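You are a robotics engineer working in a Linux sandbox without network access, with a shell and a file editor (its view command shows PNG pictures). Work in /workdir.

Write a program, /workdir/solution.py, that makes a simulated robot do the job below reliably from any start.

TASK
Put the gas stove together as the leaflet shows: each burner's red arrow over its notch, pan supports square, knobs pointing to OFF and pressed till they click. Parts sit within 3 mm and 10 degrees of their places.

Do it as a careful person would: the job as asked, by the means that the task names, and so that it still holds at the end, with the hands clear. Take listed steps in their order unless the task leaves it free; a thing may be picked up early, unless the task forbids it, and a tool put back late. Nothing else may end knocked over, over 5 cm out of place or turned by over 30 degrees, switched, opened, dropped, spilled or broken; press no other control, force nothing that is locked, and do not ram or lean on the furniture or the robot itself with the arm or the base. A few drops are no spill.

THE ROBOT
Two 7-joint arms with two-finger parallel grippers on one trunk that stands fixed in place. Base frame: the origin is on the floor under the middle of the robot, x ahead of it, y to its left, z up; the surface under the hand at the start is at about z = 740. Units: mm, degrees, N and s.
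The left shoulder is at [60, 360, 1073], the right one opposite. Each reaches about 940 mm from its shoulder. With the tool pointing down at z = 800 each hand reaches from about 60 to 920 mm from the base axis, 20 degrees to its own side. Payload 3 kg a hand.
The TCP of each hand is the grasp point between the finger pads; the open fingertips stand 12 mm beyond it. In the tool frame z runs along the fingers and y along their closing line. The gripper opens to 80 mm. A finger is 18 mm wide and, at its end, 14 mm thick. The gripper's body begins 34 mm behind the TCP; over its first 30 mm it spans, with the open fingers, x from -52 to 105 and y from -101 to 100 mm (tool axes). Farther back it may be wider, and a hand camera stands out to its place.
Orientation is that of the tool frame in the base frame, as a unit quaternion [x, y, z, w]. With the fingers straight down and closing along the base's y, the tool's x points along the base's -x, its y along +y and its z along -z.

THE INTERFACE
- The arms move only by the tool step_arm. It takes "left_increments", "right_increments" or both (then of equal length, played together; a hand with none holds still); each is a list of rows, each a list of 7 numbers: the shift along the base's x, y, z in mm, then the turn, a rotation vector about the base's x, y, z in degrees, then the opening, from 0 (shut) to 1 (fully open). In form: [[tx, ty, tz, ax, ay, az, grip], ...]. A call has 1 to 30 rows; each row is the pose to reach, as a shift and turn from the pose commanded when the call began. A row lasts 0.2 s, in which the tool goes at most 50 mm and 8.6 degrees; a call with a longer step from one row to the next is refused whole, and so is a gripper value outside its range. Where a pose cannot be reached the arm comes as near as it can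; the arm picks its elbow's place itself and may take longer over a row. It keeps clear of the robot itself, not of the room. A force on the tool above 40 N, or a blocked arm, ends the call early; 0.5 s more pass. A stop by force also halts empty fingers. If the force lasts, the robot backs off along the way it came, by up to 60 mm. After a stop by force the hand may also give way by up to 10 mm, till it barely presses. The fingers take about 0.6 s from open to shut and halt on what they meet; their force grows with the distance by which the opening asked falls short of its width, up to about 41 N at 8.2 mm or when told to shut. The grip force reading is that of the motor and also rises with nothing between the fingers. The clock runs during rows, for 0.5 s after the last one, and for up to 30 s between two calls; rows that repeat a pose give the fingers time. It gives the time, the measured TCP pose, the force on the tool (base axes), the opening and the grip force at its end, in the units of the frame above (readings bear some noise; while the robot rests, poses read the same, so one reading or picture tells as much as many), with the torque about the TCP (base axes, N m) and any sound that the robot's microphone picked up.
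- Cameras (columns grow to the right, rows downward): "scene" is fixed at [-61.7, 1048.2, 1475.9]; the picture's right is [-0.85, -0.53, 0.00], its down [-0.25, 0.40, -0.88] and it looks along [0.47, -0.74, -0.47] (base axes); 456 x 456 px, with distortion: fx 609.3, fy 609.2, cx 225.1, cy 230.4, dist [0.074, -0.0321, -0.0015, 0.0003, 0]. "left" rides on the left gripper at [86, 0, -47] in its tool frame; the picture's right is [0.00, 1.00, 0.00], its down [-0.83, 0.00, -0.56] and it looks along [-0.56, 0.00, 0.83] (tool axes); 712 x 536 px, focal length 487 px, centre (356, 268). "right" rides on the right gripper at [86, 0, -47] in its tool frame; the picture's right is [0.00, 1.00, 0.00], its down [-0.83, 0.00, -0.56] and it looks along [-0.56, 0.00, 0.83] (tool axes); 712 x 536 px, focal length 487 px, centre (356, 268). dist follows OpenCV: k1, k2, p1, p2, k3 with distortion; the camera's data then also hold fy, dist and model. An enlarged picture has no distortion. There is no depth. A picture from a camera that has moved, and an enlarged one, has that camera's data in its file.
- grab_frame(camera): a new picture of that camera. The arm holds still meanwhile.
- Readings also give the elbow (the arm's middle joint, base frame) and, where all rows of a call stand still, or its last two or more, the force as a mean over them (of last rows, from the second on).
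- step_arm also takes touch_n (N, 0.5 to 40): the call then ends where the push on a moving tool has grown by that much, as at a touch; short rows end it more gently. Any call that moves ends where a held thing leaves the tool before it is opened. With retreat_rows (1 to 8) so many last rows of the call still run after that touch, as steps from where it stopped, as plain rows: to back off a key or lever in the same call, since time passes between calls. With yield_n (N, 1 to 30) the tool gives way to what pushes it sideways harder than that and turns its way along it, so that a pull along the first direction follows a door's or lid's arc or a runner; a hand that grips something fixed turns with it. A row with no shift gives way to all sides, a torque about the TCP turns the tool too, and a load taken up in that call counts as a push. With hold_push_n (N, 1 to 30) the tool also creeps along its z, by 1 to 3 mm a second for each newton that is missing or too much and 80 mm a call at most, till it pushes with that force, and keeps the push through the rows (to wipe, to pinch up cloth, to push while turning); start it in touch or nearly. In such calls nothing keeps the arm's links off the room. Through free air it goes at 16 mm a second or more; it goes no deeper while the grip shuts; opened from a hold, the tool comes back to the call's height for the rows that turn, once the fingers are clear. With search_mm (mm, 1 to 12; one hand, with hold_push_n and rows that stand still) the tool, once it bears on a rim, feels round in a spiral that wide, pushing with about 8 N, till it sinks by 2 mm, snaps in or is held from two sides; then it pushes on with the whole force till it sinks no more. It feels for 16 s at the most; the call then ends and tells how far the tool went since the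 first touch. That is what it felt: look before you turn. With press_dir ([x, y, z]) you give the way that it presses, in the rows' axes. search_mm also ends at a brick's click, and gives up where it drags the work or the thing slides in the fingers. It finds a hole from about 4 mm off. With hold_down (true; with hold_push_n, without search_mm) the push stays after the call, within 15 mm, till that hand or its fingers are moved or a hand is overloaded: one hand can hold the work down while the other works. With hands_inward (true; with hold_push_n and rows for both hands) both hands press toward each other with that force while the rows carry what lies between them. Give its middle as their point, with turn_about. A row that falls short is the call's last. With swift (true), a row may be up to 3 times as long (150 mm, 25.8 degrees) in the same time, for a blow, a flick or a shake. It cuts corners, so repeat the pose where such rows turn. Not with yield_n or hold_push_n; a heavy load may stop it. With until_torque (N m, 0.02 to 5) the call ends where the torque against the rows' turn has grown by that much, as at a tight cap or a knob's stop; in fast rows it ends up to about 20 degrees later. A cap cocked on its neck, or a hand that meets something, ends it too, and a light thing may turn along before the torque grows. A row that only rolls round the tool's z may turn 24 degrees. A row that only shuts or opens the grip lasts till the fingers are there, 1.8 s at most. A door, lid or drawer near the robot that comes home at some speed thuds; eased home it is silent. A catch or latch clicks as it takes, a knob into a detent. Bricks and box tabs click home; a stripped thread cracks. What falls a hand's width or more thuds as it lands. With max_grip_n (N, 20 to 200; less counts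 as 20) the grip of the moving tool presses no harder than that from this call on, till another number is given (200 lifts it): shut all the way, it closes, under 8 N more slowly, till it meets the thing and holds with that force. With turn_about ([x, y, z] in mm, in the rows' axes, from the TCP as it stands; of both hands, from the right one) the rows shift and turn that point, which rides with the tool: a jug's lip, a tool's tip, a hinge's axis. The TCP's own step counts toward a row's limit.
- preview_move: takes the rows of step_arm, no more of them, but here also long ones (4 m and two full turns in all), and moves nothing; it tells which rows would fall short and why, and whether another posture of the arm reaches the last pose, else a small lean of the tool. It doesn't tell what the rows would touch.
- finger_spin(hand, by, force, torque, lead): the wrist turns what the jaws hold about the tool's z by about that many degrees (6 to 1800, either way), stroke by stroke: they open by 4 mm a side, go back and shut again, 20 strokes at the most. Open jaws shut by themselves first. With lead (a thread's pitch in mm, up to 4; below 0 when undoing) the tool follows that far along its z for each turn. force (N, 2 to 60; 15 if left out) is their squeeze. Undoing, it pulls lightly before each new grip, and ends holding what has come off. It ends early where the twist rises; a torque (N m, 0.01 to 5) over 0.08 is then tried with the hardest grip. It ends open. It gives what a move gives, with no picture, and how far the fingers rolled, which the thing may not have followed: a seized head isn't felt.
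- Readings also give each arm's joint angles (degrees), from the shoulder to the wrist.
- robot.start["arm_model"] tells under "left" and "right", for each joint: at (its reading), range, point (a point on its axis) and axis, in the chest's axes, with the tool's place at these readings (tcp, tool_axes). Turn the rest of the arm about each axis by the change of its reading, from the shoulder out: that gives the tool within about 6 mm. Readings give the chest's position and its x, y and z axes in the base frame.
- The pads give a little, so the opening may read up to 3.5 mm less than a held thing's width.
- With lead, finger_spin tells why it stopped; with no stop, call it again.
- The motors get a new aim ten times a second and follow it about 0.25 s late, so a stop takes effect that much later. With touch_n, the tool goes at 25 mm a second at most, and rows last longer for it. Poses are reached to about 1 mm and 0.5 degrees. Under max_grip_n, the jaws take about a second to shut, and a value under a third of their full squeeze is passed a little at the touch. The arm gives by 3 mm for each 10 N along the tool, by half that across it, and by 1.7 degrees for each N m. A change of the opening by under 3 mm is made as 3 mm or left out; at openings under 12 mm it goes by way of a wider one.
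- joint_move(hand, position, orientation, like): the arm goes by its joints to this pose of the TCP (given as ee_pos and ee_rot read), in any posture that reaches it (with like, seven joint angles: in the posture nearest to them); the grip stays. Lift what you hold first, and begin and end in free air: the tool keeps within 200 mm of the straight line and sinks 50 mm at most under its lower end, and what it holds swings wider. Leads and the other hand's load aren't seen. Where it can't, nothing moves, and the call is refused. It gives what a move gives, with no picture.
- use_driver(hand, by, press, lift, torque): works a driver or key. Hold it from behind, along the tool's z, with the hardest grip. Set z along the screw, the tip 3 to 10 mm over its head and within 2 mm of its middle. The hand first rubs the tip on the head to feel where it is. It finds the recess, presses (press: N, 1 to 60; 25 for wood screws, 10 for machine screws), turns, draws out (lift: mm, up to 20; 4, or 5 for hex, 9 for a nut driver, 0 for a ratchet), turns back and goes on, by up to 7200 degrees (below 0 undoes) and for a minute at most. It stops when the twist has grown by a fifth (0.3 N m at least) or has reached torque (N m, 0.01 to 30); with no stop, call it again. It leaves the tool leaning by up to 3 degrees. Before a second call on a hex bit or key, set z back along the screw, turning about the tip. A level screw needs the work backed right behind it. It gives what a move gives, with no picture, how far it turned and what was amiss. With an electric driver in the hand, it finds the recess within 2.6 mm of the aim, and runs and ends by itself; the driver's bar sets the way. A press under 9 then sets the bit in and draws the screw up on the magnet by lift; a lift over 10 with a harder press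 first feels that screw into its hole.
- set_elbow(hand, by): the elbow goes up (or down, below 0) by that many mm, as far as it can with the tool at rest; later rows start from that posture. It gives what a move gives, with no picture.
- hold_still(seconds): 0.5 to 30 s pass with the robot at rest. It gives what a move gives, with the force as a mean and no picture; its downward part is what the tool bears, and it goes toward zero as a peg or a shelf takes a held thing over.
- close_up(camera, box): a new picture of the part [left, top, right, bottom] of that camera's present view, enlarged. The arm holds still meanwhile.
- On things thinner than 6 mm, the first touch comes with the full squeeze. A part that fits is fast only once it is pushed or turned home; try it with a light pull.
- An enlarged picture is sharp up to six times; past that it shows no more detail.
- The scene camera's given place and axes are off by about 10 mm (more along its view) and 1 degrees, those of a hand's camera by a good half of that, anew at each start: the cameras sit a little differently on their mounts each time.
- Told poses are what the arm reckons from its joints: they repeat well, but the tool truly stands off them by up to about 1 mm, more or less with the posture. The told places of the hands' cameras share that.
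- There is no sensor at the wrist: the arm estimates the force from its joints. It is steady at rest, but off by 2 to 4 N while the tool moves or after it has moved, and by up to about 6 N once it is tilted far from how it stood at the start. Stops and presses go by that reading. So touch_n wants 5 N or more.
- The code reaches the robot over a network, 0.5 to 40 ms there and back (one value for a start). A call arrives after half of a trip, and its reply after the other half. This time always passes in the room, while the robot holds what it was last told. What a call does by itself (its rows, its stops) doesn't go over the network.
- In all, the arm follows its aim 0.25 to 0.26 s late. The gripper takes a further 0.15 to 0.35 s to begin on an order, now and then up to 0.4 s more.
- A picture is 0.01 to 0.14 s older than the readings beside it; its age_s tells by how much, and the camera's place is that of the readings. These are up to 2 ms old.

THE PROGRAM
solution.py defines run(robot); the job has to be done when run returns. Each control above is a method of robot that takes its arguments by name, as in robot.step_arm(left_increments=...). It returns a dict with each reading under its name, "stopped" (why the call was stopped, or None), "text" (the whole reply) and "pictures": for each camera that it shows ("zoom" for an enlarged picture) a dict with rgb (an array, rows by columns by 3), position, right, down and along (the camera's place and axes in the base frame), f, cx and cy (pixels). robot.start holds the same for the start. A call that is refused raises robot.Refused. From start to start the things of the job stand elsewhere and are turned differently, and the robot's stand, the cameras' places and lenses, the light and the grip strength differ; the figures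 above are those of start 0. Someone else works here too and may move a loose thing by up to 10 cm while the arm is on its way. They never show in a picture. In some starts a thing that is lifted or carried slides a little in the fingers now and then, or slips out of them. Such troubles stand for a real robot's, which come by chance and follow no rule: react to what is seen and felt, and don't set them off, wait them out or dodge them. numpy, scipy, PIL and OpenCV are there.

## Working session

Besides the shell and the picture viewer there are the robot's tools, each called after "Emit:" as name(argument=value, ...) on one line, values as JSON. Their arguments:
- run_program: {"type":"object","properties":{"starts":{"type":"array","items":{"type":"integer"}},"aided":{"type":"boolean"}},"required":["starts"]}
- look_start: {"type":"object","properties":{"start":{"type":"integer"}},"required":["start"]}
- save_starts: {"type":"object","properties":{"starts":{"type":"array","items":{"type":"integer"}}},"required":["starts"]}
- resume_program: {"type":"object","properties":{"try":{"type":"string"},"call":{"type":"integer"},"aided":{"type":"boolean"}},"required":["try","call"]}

Start 0 reads:
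t: 0.0
left_ee_pos: [613.7, 293.1, 1109.4]
left_ee_rot: [0.001, 1.0, 0.0, 0.0]
left_contact_force: [0.0, 0.0, 0.0]
left_torque: [0.0, 0.0, 0.0]
left_opening: 79.9
left_grip_force: 0.1
left_joint angles: [2.4, 0.2, 4.5, 112.5, 0.0, 67.3, 6.8]
left_elbow: [142.9, 350.0, 1389.1]
right_ee_pos: [595.4, -210.8, 1102.6]
right_ee_rot: [0.0, 1.0, 0.0, 0.0]
right_contact_force: [0.0, 0.0, 0.0]
right_torque: [0.0, 0.0, 0.0]
right_opening: 79.9
right_grip_force: 0.1
right_joint angles: [11.1, 0.2, 4.5, 113.6, 0.0, 66.2, 15.6]
right_elbow: [139.9, -337.8, 1389.1]
chest position: [-0.0, -0.1, 1073.0]
chest axes: [[1.0, -0.0002, 0.0], [0.0002, 1.0, 0.0], [0.0, 0.0, 1.0]]
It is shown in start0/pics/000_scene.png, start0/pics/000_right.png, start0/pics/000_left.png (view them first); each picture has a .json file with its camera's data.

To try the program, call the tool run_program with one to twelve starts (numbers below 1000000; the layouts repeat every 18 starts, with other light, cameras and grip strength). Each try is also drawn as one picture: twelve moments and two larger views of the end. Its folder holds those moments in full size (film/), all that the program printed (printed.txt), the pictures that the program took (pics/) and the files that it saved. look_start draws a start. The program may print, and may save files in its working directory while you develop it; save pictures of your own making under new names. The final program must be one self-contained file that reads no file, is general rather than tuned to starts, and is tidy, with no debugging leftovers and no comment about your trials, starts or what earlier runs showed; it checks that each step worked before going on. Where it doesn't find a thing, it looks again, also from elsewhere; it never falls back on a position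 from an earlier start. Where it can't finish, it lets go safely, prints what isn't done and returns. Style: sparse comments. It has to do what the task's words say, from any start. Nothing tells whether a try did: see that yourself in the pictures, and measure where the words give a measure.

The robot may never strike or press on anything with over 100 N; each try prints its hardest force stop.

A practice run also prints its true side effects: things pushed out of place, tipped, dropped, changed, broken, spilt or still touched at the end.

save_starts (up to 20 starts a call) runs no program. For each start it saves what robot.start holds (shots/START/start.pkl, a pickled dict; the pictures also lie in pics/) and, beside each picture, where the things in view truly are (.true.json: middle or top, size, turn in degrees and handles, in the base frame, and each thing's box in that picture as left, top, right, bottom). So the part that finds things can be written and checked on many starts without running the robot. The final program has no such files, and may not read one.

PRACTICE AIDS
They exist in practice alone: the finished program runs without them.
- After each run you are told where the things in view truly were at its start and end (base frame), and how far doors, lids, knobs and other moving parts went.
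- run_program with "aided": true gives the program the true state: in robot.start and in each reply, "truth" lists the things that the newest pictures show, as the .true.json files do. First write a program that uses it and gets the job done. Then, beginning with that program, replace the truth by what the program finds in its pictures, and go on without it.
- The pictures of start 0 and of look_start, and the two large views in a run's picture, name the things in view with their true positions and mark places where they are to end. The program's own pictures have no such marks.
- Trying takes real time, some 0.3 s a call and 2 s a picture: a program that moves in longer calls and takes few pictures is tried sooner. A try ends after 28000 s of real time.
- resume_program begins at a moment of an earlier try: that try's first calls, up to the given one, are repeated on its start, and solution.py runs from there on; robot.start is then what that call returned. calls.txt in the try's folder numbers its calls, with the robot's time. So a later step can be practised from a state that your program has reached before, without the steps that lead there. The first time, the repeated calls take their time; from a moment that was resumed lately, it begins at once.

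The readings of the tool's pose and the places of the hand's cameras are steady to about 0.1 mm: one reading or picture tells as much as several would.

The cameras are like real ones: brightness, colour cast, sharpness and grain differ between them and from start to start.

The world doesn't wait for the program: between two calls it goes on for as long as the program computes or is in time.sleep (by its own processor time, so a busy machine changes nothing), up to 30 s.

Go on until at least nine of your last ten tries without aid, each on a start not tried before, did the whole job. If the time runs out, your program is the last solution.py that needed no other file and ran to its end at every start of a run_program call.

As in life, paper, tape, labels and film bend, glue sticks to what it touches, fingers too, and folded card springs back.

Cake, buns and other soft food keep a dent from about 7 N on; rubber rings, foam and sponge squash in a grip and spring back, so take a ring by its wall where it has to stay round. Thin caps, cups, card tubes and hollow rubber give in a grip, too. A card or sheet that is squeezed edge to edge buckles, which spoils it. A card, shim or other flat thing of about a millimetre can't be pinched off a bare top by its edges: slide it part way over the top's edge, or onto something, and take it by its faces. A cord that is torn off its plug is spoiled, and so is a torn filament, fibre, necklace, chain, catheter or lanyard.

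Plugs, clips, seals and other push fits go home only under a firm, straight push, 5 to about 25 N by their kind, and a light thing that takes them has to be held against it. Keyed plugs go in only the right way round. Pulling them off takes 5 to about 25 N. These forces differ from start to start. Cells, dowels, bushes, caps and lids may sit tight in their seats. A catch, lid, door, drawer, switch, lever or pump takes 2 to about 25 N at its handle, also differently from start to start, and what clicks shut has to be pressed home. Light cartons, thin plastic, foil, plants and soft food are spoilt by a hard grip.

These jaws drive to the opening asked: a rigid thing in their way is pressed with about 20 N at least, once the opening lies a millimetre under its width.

```bash
cd /workdir; ls -laR . | head -50; for f in start0/pics/*.json; do echo $f; cat $f; echo; done; nproc; python3 -c "import cv2, scipy, numpy; print(cv2.__version__, scipy.__version__, numpy.__version__)"
```

```text
.:
total 16
drwxr-xr-x  4 agent agent 4096 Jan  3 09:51 .
drwxr-xr-x 22 root  root  4096 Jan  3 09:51 ..
drwxr-xr-x  2 agent agent 4096 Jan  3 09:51 pics
drwxr-xr-x  3 agent agent 4096 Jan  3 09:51 start0

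./pics:
total 8
drwxr-xr-x 2 agent agent 4096 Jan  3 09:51 .
drwxr-xr-x 4 agent agent 4096 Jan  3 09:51 ..

./start0:
total 12
drwxr-xr-x 3 agent agent 4096 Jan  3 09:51 .
drwxr-xr-x 4 agent agent 4096 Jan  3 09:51 ..
drwxr-xr-x 2 agent agent 4096 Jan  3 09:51 pics

./start0/pics:
total 1192
drwxr-xr-x 2 agent agent   4096 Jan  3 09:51 .
drwxr-xr-x 3 agent agent   4096 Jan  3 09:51 ..
-rw-r--r-- 1 agent agent    192 Jan  1  1970 000_left.json
-rw-r--r-- 1 agent agent 385271 Jan  1  1970 000_left.png
-rw-r--r-- 1 agent agent    193 Jan  1  1970 000_right.json
-rw-r--r-- 1 agent agent 516211 Jan  1  1970 000_right.png
-rw-r--r-- 1 agent agent    274 Jan  1  1970 000_scene.json
-rw-r--r-- 1 agent agent 288580 Jan  1  1970 000_scene.png
start0/pics/000_left.json
{"position": [527.7, 292.0, 1157.3], "right": [0.0006, 1.0, -0.0], "down": [0.8268, -0.0005, 0.5624], "along": [0.5624, -0.0004, -0.8268], "f": 486.6, "cx": 356.0, "cy": 268.0, "age_s": 0.049}
start0/pics/000_right.json
{"position": [509.9, -210.4, 1149.3], "right": [-0.0009, 1.0, -0.0001], "down": [0.8265, 0.0009, 0.563], "along": [0.563, 0.0005, -0.8265], "f": 486.6, "cx": 356.0, "cy": 268.0, "age_s": 0.038}
start0/pics/000_scene.json
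{"position": [-61.7, 1048.2, 1475.9], "right": [-0.8457, -0.5337, 0.0], "down": [-0.2526, 0.4002, -0.881], "along": [0.4702, -0.745, -0.4732], "f": 609.3, "cx": 225.1, "cy": 230.4, "fy": 609.2, "dist": [0.074, -0.0321, -0.0015, 0.0003, 0], "model": "radial", "age_s": 0.037}
2
4.12.0 1.16.1 2.3.5
```

View /workdir/start0/pics/000_scene.png

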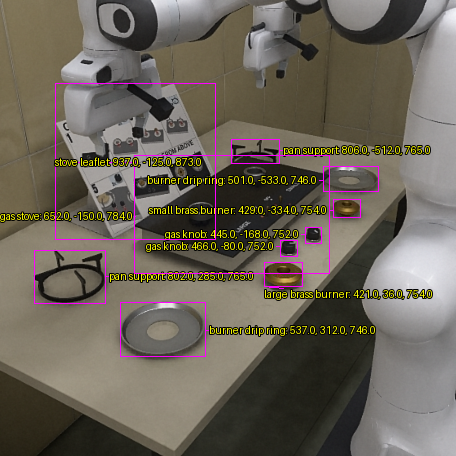

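View /workdir/start0/pics/000_right.png

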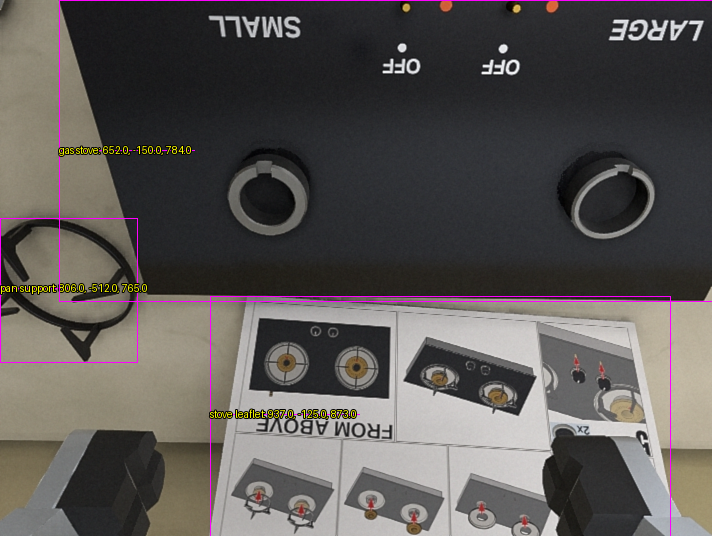

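View /workdir/start0/pics/000_left.png

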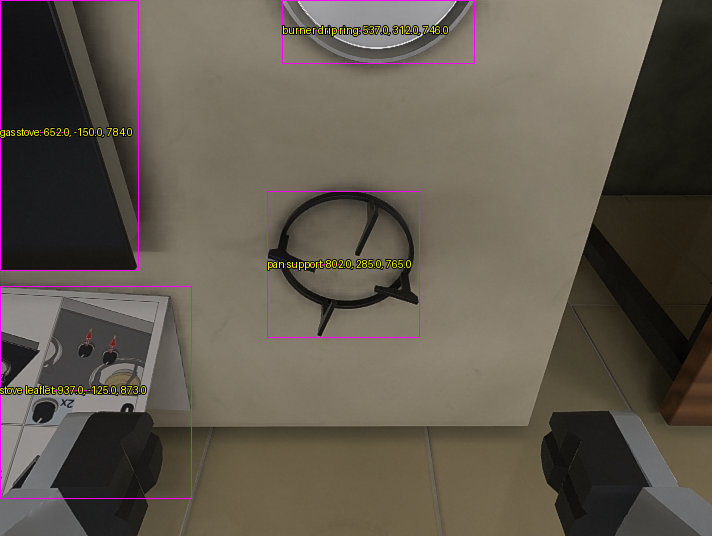

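Emit:
save_starts(starts=[0,1,2,3,4,5,6,7,8,9,10,11,12,13,14,15,16,17])

```text
shots/0: start.pkl, pics/000_scene.true.json, pics/000_right.true.json, pics/000_left.true.json
shots/1: start.pkl, pics/000_scene.true.json, pics/000_right.true.json, pics/000_left.true.json
shots/2: start.pkl, pics/000_scene.true.json, pics/000_right.true.json, pics/000_left.true.json
shots/3: start.pkl, pics/000_scene.true.json, pics/000_right.true.json, pics/000_left.true.json
shots/4: start.pkl, pics/000_scene.true.json, pics/000_right.true.json, pics/000_left.true.json
shots/5: start.pkl, pics/000_scene.true.json, pics/000_right.true.json, pics/000_left.true.json
shots/6: start.pkl, pics/000_scene.true.json, pics/000_right.true.json, pics/000_left.true.json
shots/7: start.pkl, pics/000_scene.true.json, pics/000_right.true.json, pics/000_left.true.json
shots/8: start.pkl, pics/000_scene.true.json, pics/000_right.true.json, pics/000_left.true.json
shots/9: start.pkl, pics/000_scene.true.json, pics/000_right.true.json, pics/000_left.true.json
shots/10: start.pkl, pics/000_scene.true.json, pics/000_right.true.json, pics/000_left.true.json
shots/11: start.pkl, pics/000_scene.true.json, pics/000_right.true.json, pics/000_left.true.json
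shots/12: start.pkl, pics/000_scene.true.json, pics/000_right.true.json, pics/000_left.true.json
shots/13: start.pkl, pics/000_scene.true.json, pics/000_right.true.json, pics/000_left.true.json
shots/14: start.pkl, pics/000_scene.true.json, pics/000_right.true.json, pics/000_left.true.json
shots/15: start.pkl, pics/000_scene.true.json, pics/000_right.true.json, pics/000_left.true.json
shots/16: start.pkl, pics/000_scene.true.json, pics/000_right.true.json, pics/000_left.true.json
shots/17: start.pkl, pics/000_scene.true.json, pics/000_right.true.json, pics/000_left.true.json
```

Emit:
look_start(start=1)

```text
t: 0.0
left_ee_pos: [529.3, 164.3, 1078.1]
left_ee_rot: [0.0, 1.0, 0.0, 0.0]
left_contact_force: [0.0, 0.0, 0.0]
left_torque: [0.0, 0.0, 0.0]
left_opening: 80.0
left_grip_force: 0.0
left_joint angles: [17.6, -6.9, 4.9, 125.5, 0.7, 61.4, 22.1]
left_elbow: [98.9, 340.2, 1397.0]
right_ee_pos: [513.7, -266.6, 1074.7]
right_ee_rot: [0.0, 1.0, 0.0, -0.001]
right_contact_force: [0.0, 0.0, 0.0]
right_torque: [0.0, 0.0, 0.0]
right_opening: 80.0
right_grip_force: 0.1
right_joint angles: [5.8, -14.5, 5.5, 134.0, 1.6, 60.5, 10.4]
right_elbow: [59.2, -352.0, 1398.8]
chest position: [-0.0, -0.1, 1073.1]
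chest axes: [[1.0, -0.0002, 0.0], [0.0002, 1.0, 0.0], [0.0, 0.0, 1.0]]
pictures: runs/002_start1/pics/000_scene.png, runs/002_start1/pics/000_right.png, runs/002_start1/pics/000_left.png
```

```bash
cd /workdir; ls shots/0 shots/0/pics runs/*; for c in scene right left; do cat shots/0/pics/000_$c.true.json; echo; done; python3 -c "
import pickle
d=pickle.load(open('shots/0/start.pkl','rb'))
for k,v in d.items():
    if k=='pictures':
        for c,p in v.items(): print(c,{a:(b if a!='rgb' else b.shape) for a,b in p.items()})
    else: print(k,repr(v))
"
```

```text
runs/002_start1:
pics

shots/0:
pics
start.pkl

shots/0/pics:
000_left.json
000_left.png
000_left.true.json
000_right.json
000_right.png
000_right.true.json
000_scene.json
000_scene.png
000_scene.true.json
{"time_s": 0.0, "things": [{"name": "burner drip ring", "centre": [537.0, 312.0, 746.0], "size": [160.0, 160.0, 12.0], "yaw": 48.0, "tilt": 0, "foot_top_z": [740.0, 752.0], "box": [120, 302, 205, 356]}, {"name": "large brass burner", "centre": [421.0, 36.0, 754.0], "size": [82.0, 80.0, 28.0], "yaw": -175.0, "tilt": 0, "foot_top_z": [740.0, 768.0], "box": [264, 262, 302, 286]}, {"name": "pan support", "centre": [802.0, 285.0, 765.0], "size": [152.0, 152.0, 51.0], "yaw": 158.0, "tilt": 0, "foot_top_z": [740.0, 791.0], "box": [34, 250, 105, 303]}, {"name": "burner drip ring", "centre": [501.0, -533.0, 746.0], "size": [160.0, 160.0, 12.0], "yaw": 46.0, "tilt": 0, "foot_top_z": [740.0, 752.0], "box": [323, 166, 378, 191]}, {"name": "small brass burner", "centre": [429.0, -334.0, 754.0], "size": [68.0, 66.0, 28.0], "yaw": -79.0, "tilt": 0, "foot_top_z": [740.0, 768.0], "box": [333, 199, 360, 217]}, {"name": "pan support", "centre": [806.0, -512.0, 765.0], "size": [152.0, 152.0, 51.0], "yaw": -77.0, "tilt": 0, "foot_top_z":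 [740.0, 791.0], "box": [231, 139, 279, 163]}, {"name": "gas knob", "centre": [445.0, -168.0, 752.0], "size": [39.0, 37.0, 24.0], "yaw": 60.0, "tilt": 0, "foot_top_z": [740.0, 764.0], "box": [305, 227, 321, 243]}, {"name": "gas knob", "centre": [466.0, -80.0, 752.0], "size": [39.0, 37.0, 24.0], "yaw": 124.0, "tilt": 0, "foot_top_z": [740.0, 764.0], "box": [280, 240, 297, 256]}, {"name": "gas stove", "centre": [652.0, -150.0, 784.0], "size": [500.0, 288.0, 88.0], "yaw": -90.0, "tilt": 0, "foot_top_z": [740.0, 828.0], "box": [134, 155, 329, 273]}, {"name": "stove leaflet", "centre": [937.0, -125.0, 873.0], "size": [420.0, 193.0, 265.0], "yaw": -94.0, "tilt": 0, "foot_top_z": [740.0, 1005.0], "box": [55, 83, 215, 239]}]}
{"time_s": 0.0, "things": [{"name": "burner drip ring", "centre": [537.0, 312.0, 746.0], "size": [160.0, 160.0, 12.0], "yaw": 48.0, "tilt": 0, "foot_top_z": [740.0, 752.0]}, {"name": "large brass burner", "centre": [421.0, 36.0, 754.0], "size": [82.0, 80.0, 28.0], "yaw": -175.0, "tilt": 0, "foot_top_z": [740.0, 768.0]}, {"name": "pan support", "centre": [802.0, 285.0, 765.0], "size": [152.0, 152.0, 51.0], "yaw": 158.0, "tilt": 0, "foot_top_z": [740.0, 791.0]}, {"name": "burner drip ring", "centre": [501.0, -533.0, 746.0], "size": [160.0, 160.0, 12.0], "yaw": 46.0, "tilt": 0, "foot_top_z": [740.0, 752.0]}, {"name": "small brass burner", "centre": [429.0, -334.0, 754.0], "size": [68.0, 66.0, 28.0], "yaw": -79.0, "tilt": 0, "foot_top_z": [740.0, 768.0]}, {"name": "pan support", "centre": [806.0, -512.0, 765.0], "size": [152.0, 152.0, 51.0], "yaw": -77.0, "tilt": 0, "foot_top_z": [740.0, 791.0], "box": [0, 218, 137, 362]}, {"name": "gas knob", "centre": [445.0, -168.0, 752.0], "size": [39.0, 37.0, 24.0], "yaw": 60.0, "tilt": 0, "foot_top_z": [740.0, 764.0]}, {"name":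 "gas knob", "centre": [466.0, -80.0, 752.0], "size": [39.0, 37.0, 24.0], "yaw": 124.0, "tilt": 0, "foot_top_z": [740.0, 764.0]}, {"name": "gas stove", "centre": [652.0, -150.0, 784.0], "size": [500.0, 288.0, 88.0], "yaw": -90.0, "tilt": 0, "foot_top_z": [740.0, 828.0], "box": [59, 0, 712, 301]}, {"name": "stove leaflet", "centre": [937.0, -125.0, 873.0], "size": [420.0, 193.0, 265.0], "yaw": -94.0, "tilt": 0, "foot_top_z": [740.0, 1005.0], "box": [210, 296, 670, 536]}]}
{"time_s": 0.0, "things": [{"name": "burner drip ring", "centre": [537.0, 312.0, 746.0], "size": [160.0, 160.0, 12.0], "yaw": 48.0, "tilt": 0, "foot_top_z": [740.0, 752.0], "box": [282, 0, 474, 63]}, {"name": "large brass burner", "centre": [421.0, 36.0, 754.0], "size": [82.0, 80.0, 28.0], "yaw": -175.0, "tilt": 0, "foot_top_z": [740.0, 768.0]}, {"name": "pan support", "centre": [802.0, 285.0, 765.0], "size": [152.0, 152.0, 51.0], "yaw": 158.0, "tilt": 0, "foot_top_z": [740.0, 791.0], "box": [267, 191, 419, 337]}, {"name": "burner drip ring", "centre": [501.0, -533.0, 746.0], "size": [160.0, 160.0, 12.0], "yaw": 46.0, "tilt": 0, "foot_top_z": [740.0, 752.0]}, {"name": "small brass burner", "centre": [429.0, -334.0, 754.0], "size": [68.0, 66.0, 28.0], "yaw": -79.0, "tilt": 0, "foot_top_z": [740.0, 768.0]}, {"name": "pan support", "centre": [806.0, -512.0, 765.0], "size": [152.0, 152.0, 51.0], "yaw": -77.0, "tilt": 0, "foot_top_z": [740.0, 791.0]}, {"name": "gas knob", "centre": [445.0, -168.0, 752.0], "size": [39.0, 37.0, 24.0], "yaw": 60.0, "tilt": 0, "foot_top_z": [740.0, 764.0]}, {"name": "gas knob", "centre": [466.0, -80.0, 752.0], "size": [39.0, 37.0, 24.0], "yaw": 124.0, "tilt": 0, "foot_top_z": [740.0, 764.0]}, {"name": "gas stove", "centre": [652.0, -150.0, 784.0], "size": [500.0, 288.0, 88.0], "yaw":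 -90.0, "tilt": 0, "foot_top_z": [740.0, 828.0], "box": [0, 0, 138, 270]}, {"name": "stove leaflet", "centre": [937.0, -125.0, 873.0], "size": [420.0, 193.0, 265.0], "yaw": -94.0, "tilt": 0, "foot_top_z": [740.0, 1005.0], "box": [0, 286, 191, 498]}]}
stopped None
text 't: 0.0\nleft_ee_pos: [613.7, 293.1, 1109.4]\nleft_ee_rot: [0.001, 1.0, 0.0, 0.0]\nleft_contact_force: [0.0, 0.0, 0.0]\nleft_torque: [0.0, 0.0, 0.0]\nleft_opening: 79.9\nleft_grip_force: 0.1\nleft_joint angles: [2.4, 0.2, 4.5, 112.5, 0.0, 67.3, 6.8]\nleft_elbow: [142.9, 350.0, 1389.1]\nright_ee_pos: [595.4, -210.8, 1102.6]\nright_ee_rot: [0.0, 1.0, 0.0, 0.0]\nright_contact_force: [0.0, 0.0, 0.0]\nright_torque: [0.0, 0.0, 0.0]\nright_opening: 79.9\nright_grip_force: 0.1\nright_joint angles: [11.1, 0.2, 4.5, 113.6, 0.0, 66.2, 15.6]\nright_elbow: [139.9, -337.8, 1389.1]\nchest position: [-0.0, -0.1, 1073.0]\nchest axes: [[1.0, -0.0002, 0.0], [0.0002, 1.0, 0.0], [0.0, 0.0, 1.0]]'
t 0.0
left_ee_pos [613.7, 293.1, 1109.4]
left_ee_rot [0.001, 1.0, 0.0, 0.0]
left_contact_force [0.0, 0.0, 0.0]
left_torque [0.0, 0.0, 0.0]
left_opening 79.9
left_grip_force 0.1
left_joint angles [2.4, 0.2, 4.5, 112.5, 0.0, 67.3, 6.8]
left_elbow [142.9, 350.0, 1389.1]
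right_ee_pos [595.4, -210.8, 1102.6]
right_ee_rot [0.0, 1.0, 0.0, 0.0]
right_contact_force [0.0, 0.0, 0.0]
right_torque [0.0, 0.0, 0.0]
right_opening 79.9
right_grip_force 0.1
right_joint angles [11.1, 0.2, 4.5, 113.6, 0.0, 66.2, 15.6]
right_elbow [139.9, -337.8, 1389.1]
chest position [-0.0, -0.1, 1073.0]
chest axes [[1.0, -0.0002, 0.0], [0.0002, 1.0, 0.0], [0.0, 0.0, 1.0]]
scene {'position': array([ -61.7, 1048.2, 1475.9]), 'right': array([-0.8457, -0.5337,  0.    ]), 'down': array([-0.2526,  0.4002, -0.881 ]), 'along': array([ 0.4702, -0.745 , -0.4732]), 'f': 609.3, 'cx': 225.1, 'cy': 230.4, 'fy': 609.2, 'dist': array([ 0.074 , -0.0321, -0.0015,  0.0003,  0.    ]), 'model': 'radial', 'age_s': 0.037, 'rgb': (456, 456, 3)}
right {'position': array([ 509.9, -210.4, 1149.3]), 'right': array([-9.e-04,  1.e+00, -1.e-04]), 'down': array([0.8265, 0.0009, 0.563 ]), 'along': array([ 5.630e-01,  5.000e-04, -8.265e-01]), 'f': 486.6, 'cx': 356.0, 'cy': 268.0, 'age_s': 0.038, 'rgb': (536, 712, 3)}
left {'position': array([ 527.7,  292. , 1157.3]), 'right': array([ 6.e-04,  1.e+00, -0.e+00]), 'down': array([ 8.268e-01, -5.000e-04,  5.624e-01]), 'along': array([ 5.624e-01, -4.000e-04, -8.268e-01]), 'f': 486.6, 'cx': 356.0, 'cy': 268.0, 'age_s': 0.049, 'rgb': (536, 712, 3)}
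arm_model {'left': {'at': [2.37, 0.22, 4.51, 112.51, -0.01, 67.32, 6.79], 'range': [[-164.0, 164.0], [-99.0, 99.0], [-164.0, 164.0], [6.0, 174.0], [-164.0, 164.0], [-33.0, 179.0], [-209.0, 119.0]], 'point': [[60.0, 360.0, 0.0], [60.0, 360.0, 0.0], [61.2, 359.9, 316.0], [143.1, 350.1, 315.7], [526.4, 303.8, 243.4], [526.4, 303.8, 243.4], [613.7, 293.2, 136.4]], 'axis': [[0.0, 0.0, -1.0], [0.0413, 0.9991, 0.0], [-0.0038, 0.0002, -1.0], [0.1198, 0.9928, -0.0003], [-0.9157, 0.1106, 0.3863], [0.1199, 0.9928, -0.0001], [0.0008, 0.0, 1.0]], 'slides': [False, False, False, False, False, False, False], 'tcp': [613.6, 293.2, 36.4], 'tool_axes': [[-1.0, 0.0017, 0.0008], [0.0017, 1.0, 0.0], [-0.0008, 0.0, -1.0]]}, 'right': {'at': [11.08, 0.17, 4.5, 113.59, -0.02, 66.22, 15.58], 'range': [[-164.0, 164.0], [-99.0, 99.0], [-164.0, 164.0], [6.0, 174.0], [-164.0, 164.0], [-33.0, 179.0], [-209.0, 119.0]], 'point': [[60.0, -360.0, 0.0], [60.0, -360.0, 0.0], [60.9, -359.8, 316.0], [140.4, -337.7, 315.8], [510.9, -234.3, 236.5], [510.9, -234.3, 236.5], [595.7, -210.6, 129.5]], 'axis': [[0.0, 0.0, 1.0], [-0.1922, 0.9814, 0.0], [0.003, 0.0006, 1.0], [-0.2687, 0.9632, 0.0002], [0.8815, 0.246, -0.403], [-0.2688, 0.9632, -0.0001], [0.0003, 0.0, -1.0]], 'slides': [False, False, False, False, False, False, False], 'tcp': [595.7, -210.6, 29.5], 'tool_axes': [[-1.0, -0.0001, -0.0003], [-0.0001, 1.0, 0.0], [0.0003, 0.0, -1.0]]}}
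```

```bash
cd /workdir; mkdir -p dev; cat > dev/mont.py <<'E'
import pickle,numpy as np,cv2
ims=[]
for s in range(18):
    d=pickle.load(open(f'shots/{s}/start.pkl','rb'))
    im=d['pictures']['scene']['rgb'].copy()
    cv2.putText(im,str(s),(5,25),0,0.9,(255,0,0),2)
    ims.append(im)
for k in range(2):
    m=np.vstack([np.hstack(ims[k*9+i*3:k*9+i*3+3]) for i in range(3)])
    cv2.imwrite(f'dev/scenes{k}.png',m[...,::-1])
E
python3 dev/mont.py
```

```text
(no output)
```

View /workdir/dev/scenes0.png

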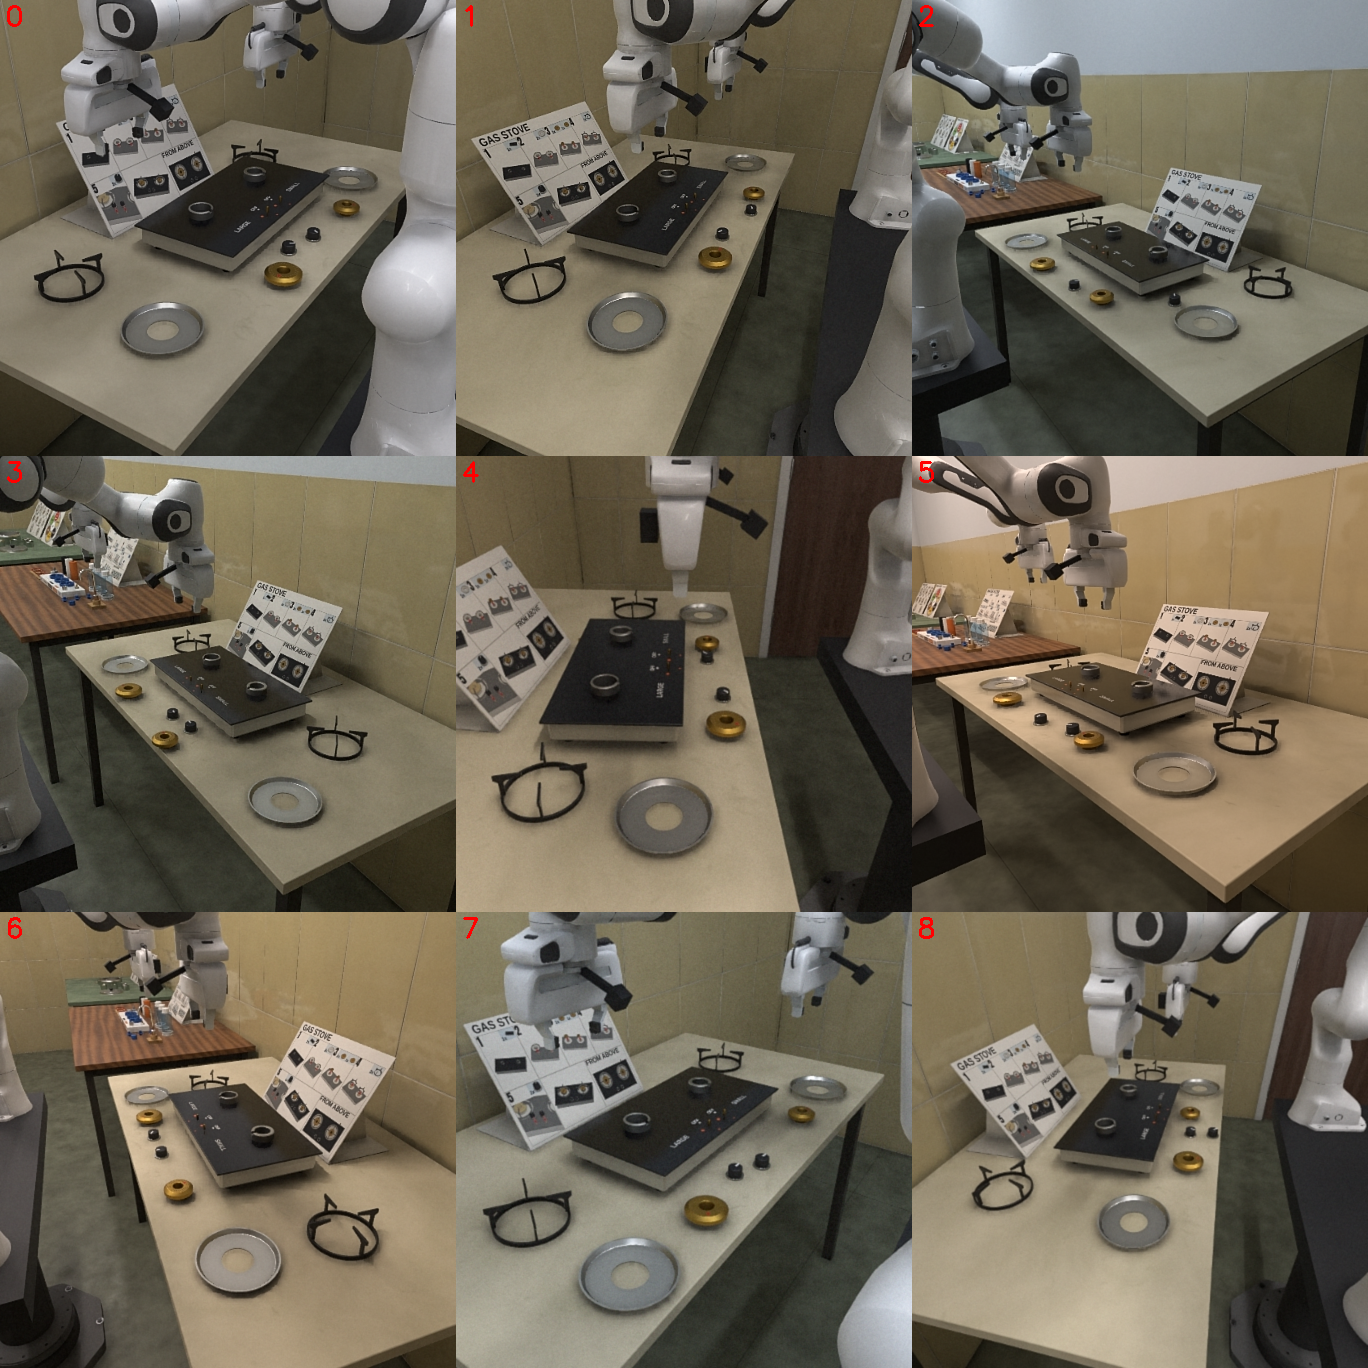

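View /workdir/dev/scenes1.png

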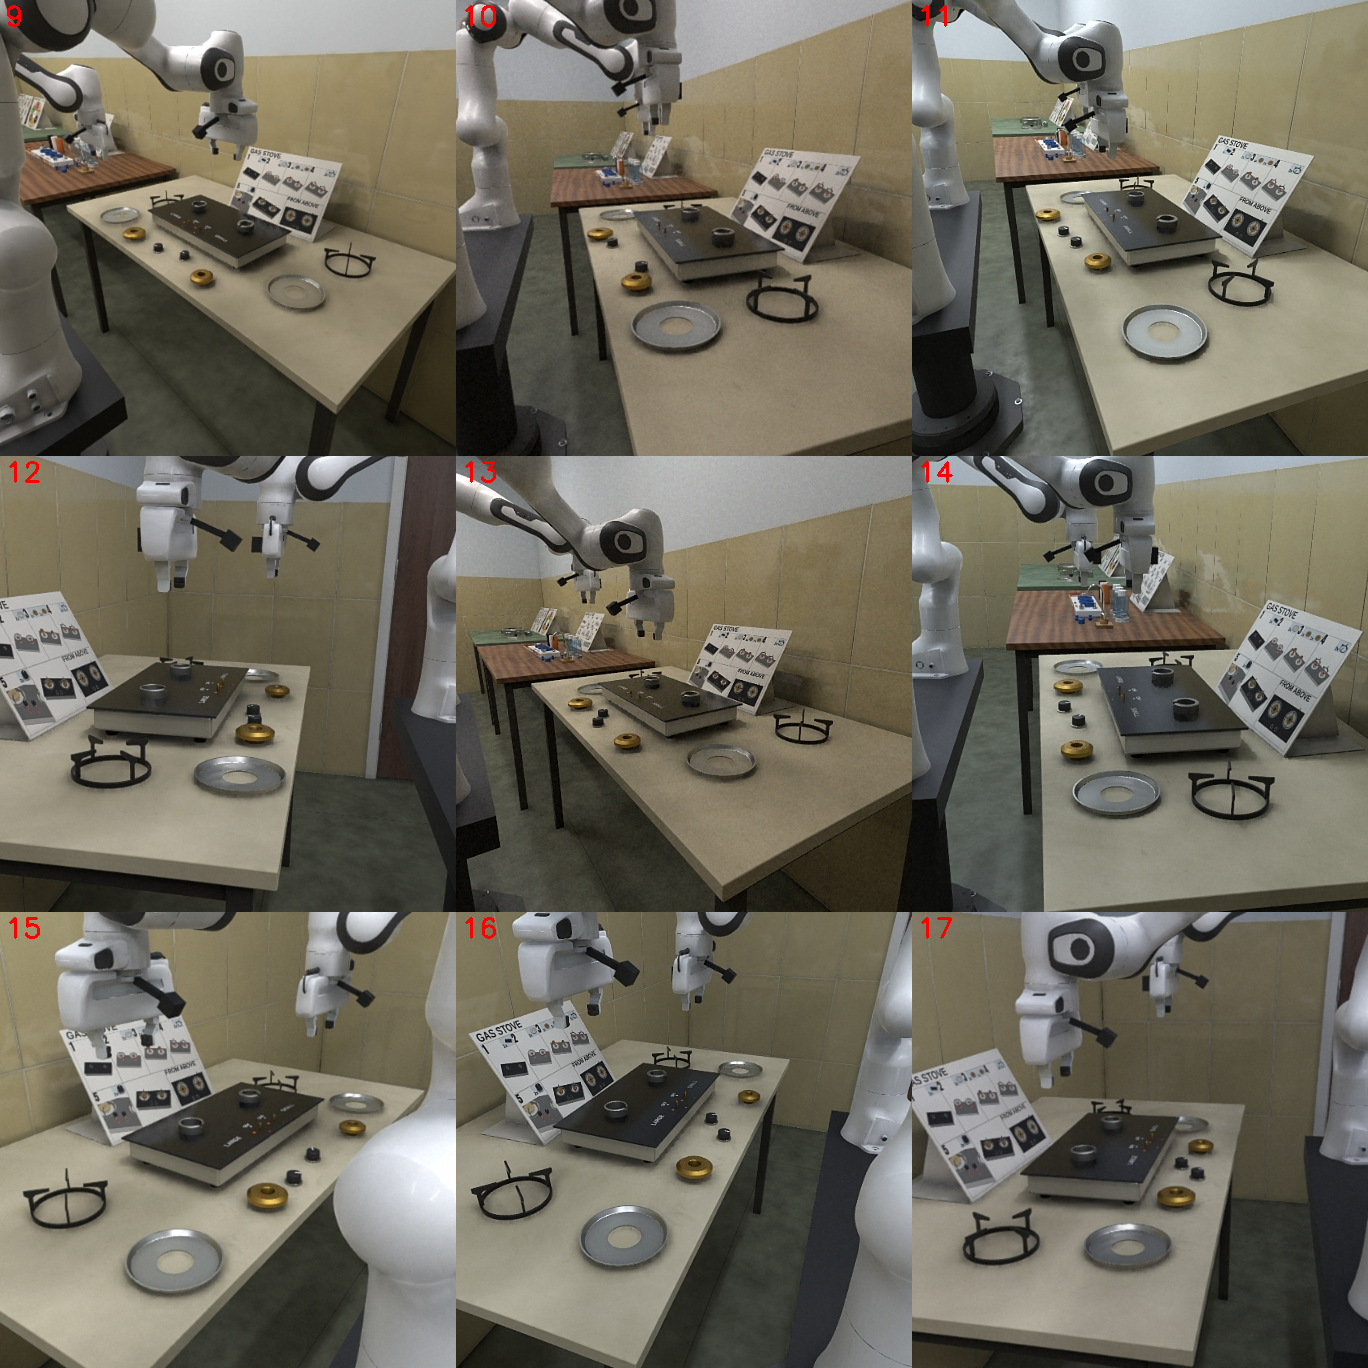

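```bash
cd /workdir; python3 -c "
import json,pickle
for s in range(18):
    d=json.load(open(f'shots/{s}/pics/000_scene.true.json'))
    st=pickle.load(open(f'shots/{s}/start.pkl','rb'))
    print(s,st['left_ee_pos'],st['right_ee_pos'],st['pictures']['scene']['position'],st['pictures']['left']['f'],st['pictures']['right']['f'])
    print('   ','; '.join('%s %s %s'%(t['name'].replace('burner drip ','').replace(' brass burner','').replace('gas ','').replace('pan ','').replace('stove leaf','leaf'),[int(x) for x in t['centre']],int(t['yaw'])) for t in d['things']))
    if s<18: print('   ',set((t['name'][:7],tuple(int(x) for x in t['size'])) for t in d['things']) if s<4 else '')
"
```

```text
0 [613.7, 293.1, 1109.4] [595.4, -210.8, 1102.6] [ -61.7 1048.2 1475.9] 486.6 486.6
    ring [537, 312, 746] 48; large [421, 36, 754] -175; support [802, 285, 765] 158; ring [501, -533, 746] 46; small [429, -334, 754] -79; support [806, -512, 765] -77; knob [445, -168, 752] 60; knob [466, -80, 752] 124; stove [652, -150, 784] -90; leaflet [937, -125, 873] -94
    {('gas sto', (500, 288, 88)), ('burner ', (160, 160, 12)), ('large b', (82, 80, 28)), ('pan sup', (152, 152, 51)), ('stove l', (420, 193, 265)), ('gas kno', (39, 37, 24)), ('small b', (68, 66, 28))}
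1 [529.3, 164.3, 1078.1] [513.7, -266.6, 1074.7] [ 211.6  795.5 1298.6] 486.6 486.6
    ring [525, 309, 746] -37; large [422, 55, 754] -11; support [782, 279, 765] 140; ring [508, -593, 746] 124; small [415, -329, 754] 65; support [777, -509, 765] -146; knob [399, -224, 752] 22; knob [439, -64, 752] -32; stove [652, -100, 784] -90
    {('gas sto', (500, 288, 88)), ('burner ', (160, 160, 12)), ('large b', (82, 80, 28)), ('pan sup', (152, 152, 51)), ('gas kno', (39, 37, 24)), ('small b', (68, 66, 28))}
2 [489.4, 168.8, 1084.4] [478.4, -228.0, 1105.9] [ -120.4 -1357.9  1327.2] 486.6 486.6
    ring [506, 205, 746] -89; large [449, -61, 754] -162; support [772, 219, 765] -21; ring [628, -639, 746] -87; small [479, -381, 754] -126; support [921, -599, 765] -91; knob [460, -257, 752] -104; knob [636, -510, 752] -36; stove [702, -200, 784] -90
    {('gas sto', (500, 288, 88)), ('burner ', (160, 160, 12)), ('large b', (82, 80, 28)), ('pan sup', (152, 152, 51)), ('gas kno', (39, 37, 24)), ('small b', (68, 66, 28))}
3 [495.2, 291.7, 1110.3] [581.3, -175.1, 1082.5] [    5.5 -1289.8  1441.7] 486.6 486.6
    ring [572, 285, 746] 123; large [497, 61, 754] -161; support [864, 332, 765] 76; ring [590, -600, 746] 89; small [467, -257, 754] 167; support [845, -483, 765] -133; knob [550, -133, 752] 173; knob [559, -225, 752] -8; stove [752, -100, 784] -90
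    {('gas sto', (500, 288, 88)), ('burner ', (160, 160, 12)), ('large b', (82, 80, 28)), ('pan sup', (152, 152, 51)), ('gas kno', (39, 37, 24)), ('small b', (68, 66, 28))}
4 [563.7, 128.8, 1116.2] [570.5, -321.6, 1120.1] [ 558.2  736.9 1318.4] 486.6 486.6
    ring [586, 213, 746] 167; large [470, -25, 754] -125; support [795, 161, 765] 13; ring [501, -648, 746] -14; small [497, -411, 754] -9; support [727, -666, 765] 90; knob [468, -148, 752] 42; knob [499, -330, 752] -133; stove [702, -200, 784] -90
    
5 [645.5, 241.7, 1092.5] [501.4, -321.2, 1052.5] [   -4.3 -1080.1  1121.9] 486.6 486.6
    ring [498, 258, 746] -71; large [427, 50, 754] -52; support [735, 217, 765] -113; ring [495, -585, 746] -93; small [443, -368, 754] -173; support [726, -578, 765] 148; knob [427, -162, 752] 121; knob [454, -278, 752] 55; stove [652, -150, 784] -90
    
6 [536.9, 258.0, 1108.9] [571.4, -232.5, 1122.1] [  325.6 -1062.4  1318.7] 486.6 486.6
    ring [511, 311, 746] -78; large [485, 108, 754] -57; support [746, 304, 765] -120; ring [532, -543, 746] -36; small [477, -305, 754] 111; support [753, -551, 765] -3; knob [476, -8, 752] 142; knob [476, -116, 752] 105; stove [702, -100, 784] -90
    
7 [651.3, 152.8, 1088.7] [447.1, -275.2, 1073.3] [  93.1  700.2 1344.7] 486.6 486.6
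    ring [492, 236, 746] 93; large [472, 39, 754] -141; support [725, 233, 765] -33; ring [522, -645, 746] -90; small [486, -440, 754] -36; support [855, -658, 765] -69; knob [469, -184, 752] 177; knob [497, -115, 752] 179; stove [702, -200, 784] -90
    
8 [560.7, 172.8, 1081.9] [509.0, -205.0, 1057.9] [ 381.6  752.9 1295.2] 486.6 486.6
    ring [522, 249, 746] -175; large [429, 11, 754] -79; support [860, 219, 765] -17; ring [443, -523, 746] -90; small [455, -274, 754] -173; support [664, -612, 765] 82; knob [373, -165, 752] 126; knob [441, -155, 752] 73; stove [652, -150, 784] -90
    
9 [499.7, 261.6, 1019.3] [644.2, -259.1, 1095.9] [   4.  -933.3 1312.9] 486.6 486.6
    ring [566, 303, 746] -79; large [514, 91, 754] 52; support [784, 274, 765] 59; ring [673, -520, 746] -64; small [513, -300, 754] 171; support [912, -546, 765] 24; knob [557, -158, 752] 27; knob [522, -54, 752] 66; stove [752, -100, 784] -90
    
10 [601.7, 220.1, 1062.4] [529.1, -217.0, 1101.2] [  287.3 -1101.4  1098.4] 486.6 486.6
    ring [495, 322, 746] -134; large [392, 49, 754] 47; support [727, 225, 765] -14; ring [465, -542, 746] -103; small [429, -360, 754] -143; support [687, -531, 765] -79; knob [418, -46, 752] -87; knob [459, -268, 752] -126; stove [652, -150, 784] -90
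    
11 [578.4, 217.0, 1056.6] [518.7, -217.1, 1011.7] [  260.2 -1150.6  1179.2] 486.6 486.6
    ring [535, 251, 746] -63; large [385, 57, 754] -114; support [790, 291, 765] -117; ring [506, -635, 746] 70; small [456, -337, 754] -1; support [732, -550, 765] 26; knob [411, -97, 752] -141; knob [430, -191, 752] -147; stove [652, -150, 784] -90
    
12 [603.3, 223.1, 1074.1] [491.6, -301.0, 1075.7] [ 368.9 1141.6 1130.4] 486.6 486.6
    ring [489, 191, 746] 97; large [488, -20, 754] -61; support [711, 220, 765] 52; ring [567, -631, 746] -119; small [474, -414, 754] -130; support [788, -597, 765] -104; knob [501, -122, 752] -103; knob [515, -212, 752] -55; stove [702, -200, 784] -90
    
13 [595.1, 248.5, 1104.8] [565.3, -311.8, 1021.9] [  152.8 -1123.2  1113.6] 486.6 486.6
    ring [601, 237, 746] -64; large [473, 44, 754] 106; support [822, 224, 765] -9; ring [616, -557, 746] 38; small [472, -356, 754] 92; support [910, -546, 765] -145; knob [503, -97, 752] -56; knob [463, -164, 752] 22; stove [702, -150, 784] -90
    
14 [481.8, 198.7, 1039.8] [563.5, -195.5, 1078.6] [  349.2 -1492.5  1247.3] 486.6 486.6
    ring [472, 327, 746] 77; large [429, 99, 754] -144; support [762, 260, 765] -171; ring [483, -528, 746] -85; small [423, -349, 754] -142; support [682, -577, 765] -15; knob [411, -59, 752] -108; knob [439, -168, 752] -26; stove [652, -150, 784] -90; leaflet [931, -197, 873] -85
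    
15 [561.1, 221.6, 1079.2] [463.6, -281.6, 1032.9] [  30.   747.6 1244.8] 486.6 486.6
    ring [453, 259, 746] -125; large [421, 12, 754] 180; support [727, 245, 765] 50; ring [479, -623, 746] 159; small [412, -416, 754] 88; support [742, -604, 765] -138; knob [416, -91, 752] 121; knob [430, -217, 752] -142; stove [652, -200, 784] -90
    
16 [581.0, 130.6, 1113.4] [549.3, -338.8, 1050.3] [ 175.8  746.4 1287.1] 486.6 486.6
    ring [475, 219, 746] -144; large [427, -26, 754] 108; support [734, 194, 765] 52; ring [496, -724, 746] 21; small [405, -469, 754] -32; support [750, -692, 765] -54; knob [410, -210, 752] 80; knob [469, -289, 752] 107; stove [652, -250, 784] -90; leaflet [916, -210, 873] -88
    
17 [630.1, 238.6, 1054.0] [532.8, -288.4, 1113.2] [ 252.9 1232.  1275.2] 486.6 486.6
    ring [502, 264, 746] -110; large [447, 48, 754] 87; support [732, 301, 765] 65; ring [520, -526, 746] -153; small [437, -302, 754] -58; support [755, -574, 765] 161; knob [421, -107, 752] 96; knob [469, -173, 752] 107; stove [652, -150, 784] -90
    
```

```bash
cd /workdir; cat > dev/base.py <<'E'
import numpy as np, cv2, pickle, json
from scipy.spatial.transform import Rotation as Rot
DOWN = Rot.from_quat([0,1,0,0])
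def ori(yaw=0,pitch=0,roll=0):
    # pitch>0: camera looks more straight down (fingers point back to robot)
    return Rot.from_euler('z',yaw,degrees=True)*Rot.from_euler('y',pitch,degrees=True)*Rot.from_euler('x',roll,degrees=True)*DOWN
class Bot:
    def __init__(s,robot):
        s.r=robot; s.last=robot.start; s.grip={h:min(1,robot.start[h+'_opening']/80) for h in('left','right')}; s.n=0
    def pos(s,h): return np.array(s.last[h+'_ee_pos'],float)
    def rot(s,h): return Rot.from_quat(s.last[h+'_ee_rot'])
    def move(s,h,p=None,R=None,grip=None,step=40,astep=8,verbose=True,**kw):
        p0,R0=s.pos(h),s.rot(h)
        p=p0 if p is None else np.array(p,float); R=R0 if R is None else R
        if grip is not None: s.grip[h]=grip
        d=p-p0; rv=(R*R0.inv()).as_rotvec(degrees=True)
        n=max(1,int(np.ceil(max(np.linalg.norm(d)/step,np.linalg.norm(rv)/astep))))
        done=0
        while done<n:
            m=min(30,n-done)
            rows=[[*(d*(i+1)/n),*(rv*(i+1)/n),s.grip[h]] for i in range(m)]
            s.last=s.r.step_arm(**{h+'_increments':[[float(x) for x in r] for r in rows]},**kw)
            done+=m
            if s.last['stopped']: break
        if verbose: print(h,'to',np.round(p,1),'at',s.pos(h),'aerr %.1f'%np.degrees((R*s.rot(h).inv()).magnitude()),'F',s.last[h+'_contact_force'],'T',s.last[h+'_torque'],'op',s.last[h+'_opening'],s.last['stopped'],s.last[h+'_joint angles'])
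        return s.last
    def camto(s,h,target,dist,yaw=0,pitch=34):
        R=ori(yaw,pitch); along=R.apply([-.5624,0,.8268])
        c=np.array(target,float)-along*dist
        return s.move(h,c-R.apply([86,0,-47]),R)
    def snap(s,h,name,box=None):
        r=s.r.grab_frame(camera=h) if box is None else s.r.close_up(camera=h,box=box)
        p=r['pictures'][h if box is None else 'zoom']
        pickle.dump({'pic':p,'truth':r.get('truth'),'state':{k:v for k,v in r.items() if k not in('pictures',)}},open(name+'.pkl','wb'))
        cv2.imwrite(name+'.png',p['rgb'][...,::-1])
        return p
E
cat > dev/e1.py <<'E'
def run(robot):
    b=Bot(robot)
    print(json.dumps(robot.start.get('truth'),default=str))
    T=robot.start['truth']
    if isinstance(T,dict): T=T.get('things',T)
    r=b.camto('right',[937,-125,873],480,0,-15)
    print(r['text']); print(r.keys(), r.get('pictures',{}).keys())
    b.snap('right','leaf')
    for i,bx in enumerate([[110,110,370,305],[340,110,600,305],[110,250,370,445],[340,250,600,445]]):
        p=b.snap('right','leafz%d'%i,bx); print({k:(v if k!='rgb' else v.shape) for k,v in p.items()})
    b.camto('right',[690,-280,828],220,0,34); b.snap('right','sock_s'); b.snap('right','sock_sz',[236,178,476,358])
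    b.camto('right',[560,-150,810],220,0,34); b.snap('right','spin'); b.snap('right','spinz',[206,155,506,380])
    b.camto('right',[560,-150,810],220,0,0); b.snap('right','spin2'); b.snap('right','spin2z',[206,155,506,380])
    b.camto('right',[445,-168,760],250,0,34); b.snap('right','knob'); b.snap('right','knobz',[276,208,436,328])
    b.camto('right',[429,-334,760],250,0,34); b.snap('right','small'); b.snap('right','smallz',[236,178,476,358])
    b.camto('right',[429,-334,760],250,0,-10); b.snap('right','small2'); b.snap('right','small2z',[236,178,476,358])
    b.camto('right',[501,-533,746],280,0,34); b.snap('right','ring')
    b.camto('right',[806,-512,765],280,0,20); b.snap('right','sup')
    b.camto('right',[806,-512,765],280,0,-15); b.snap('right','sup2')
E
cat dev/base.py dev/e1.py > solution.py
```

```text
(no output)
```

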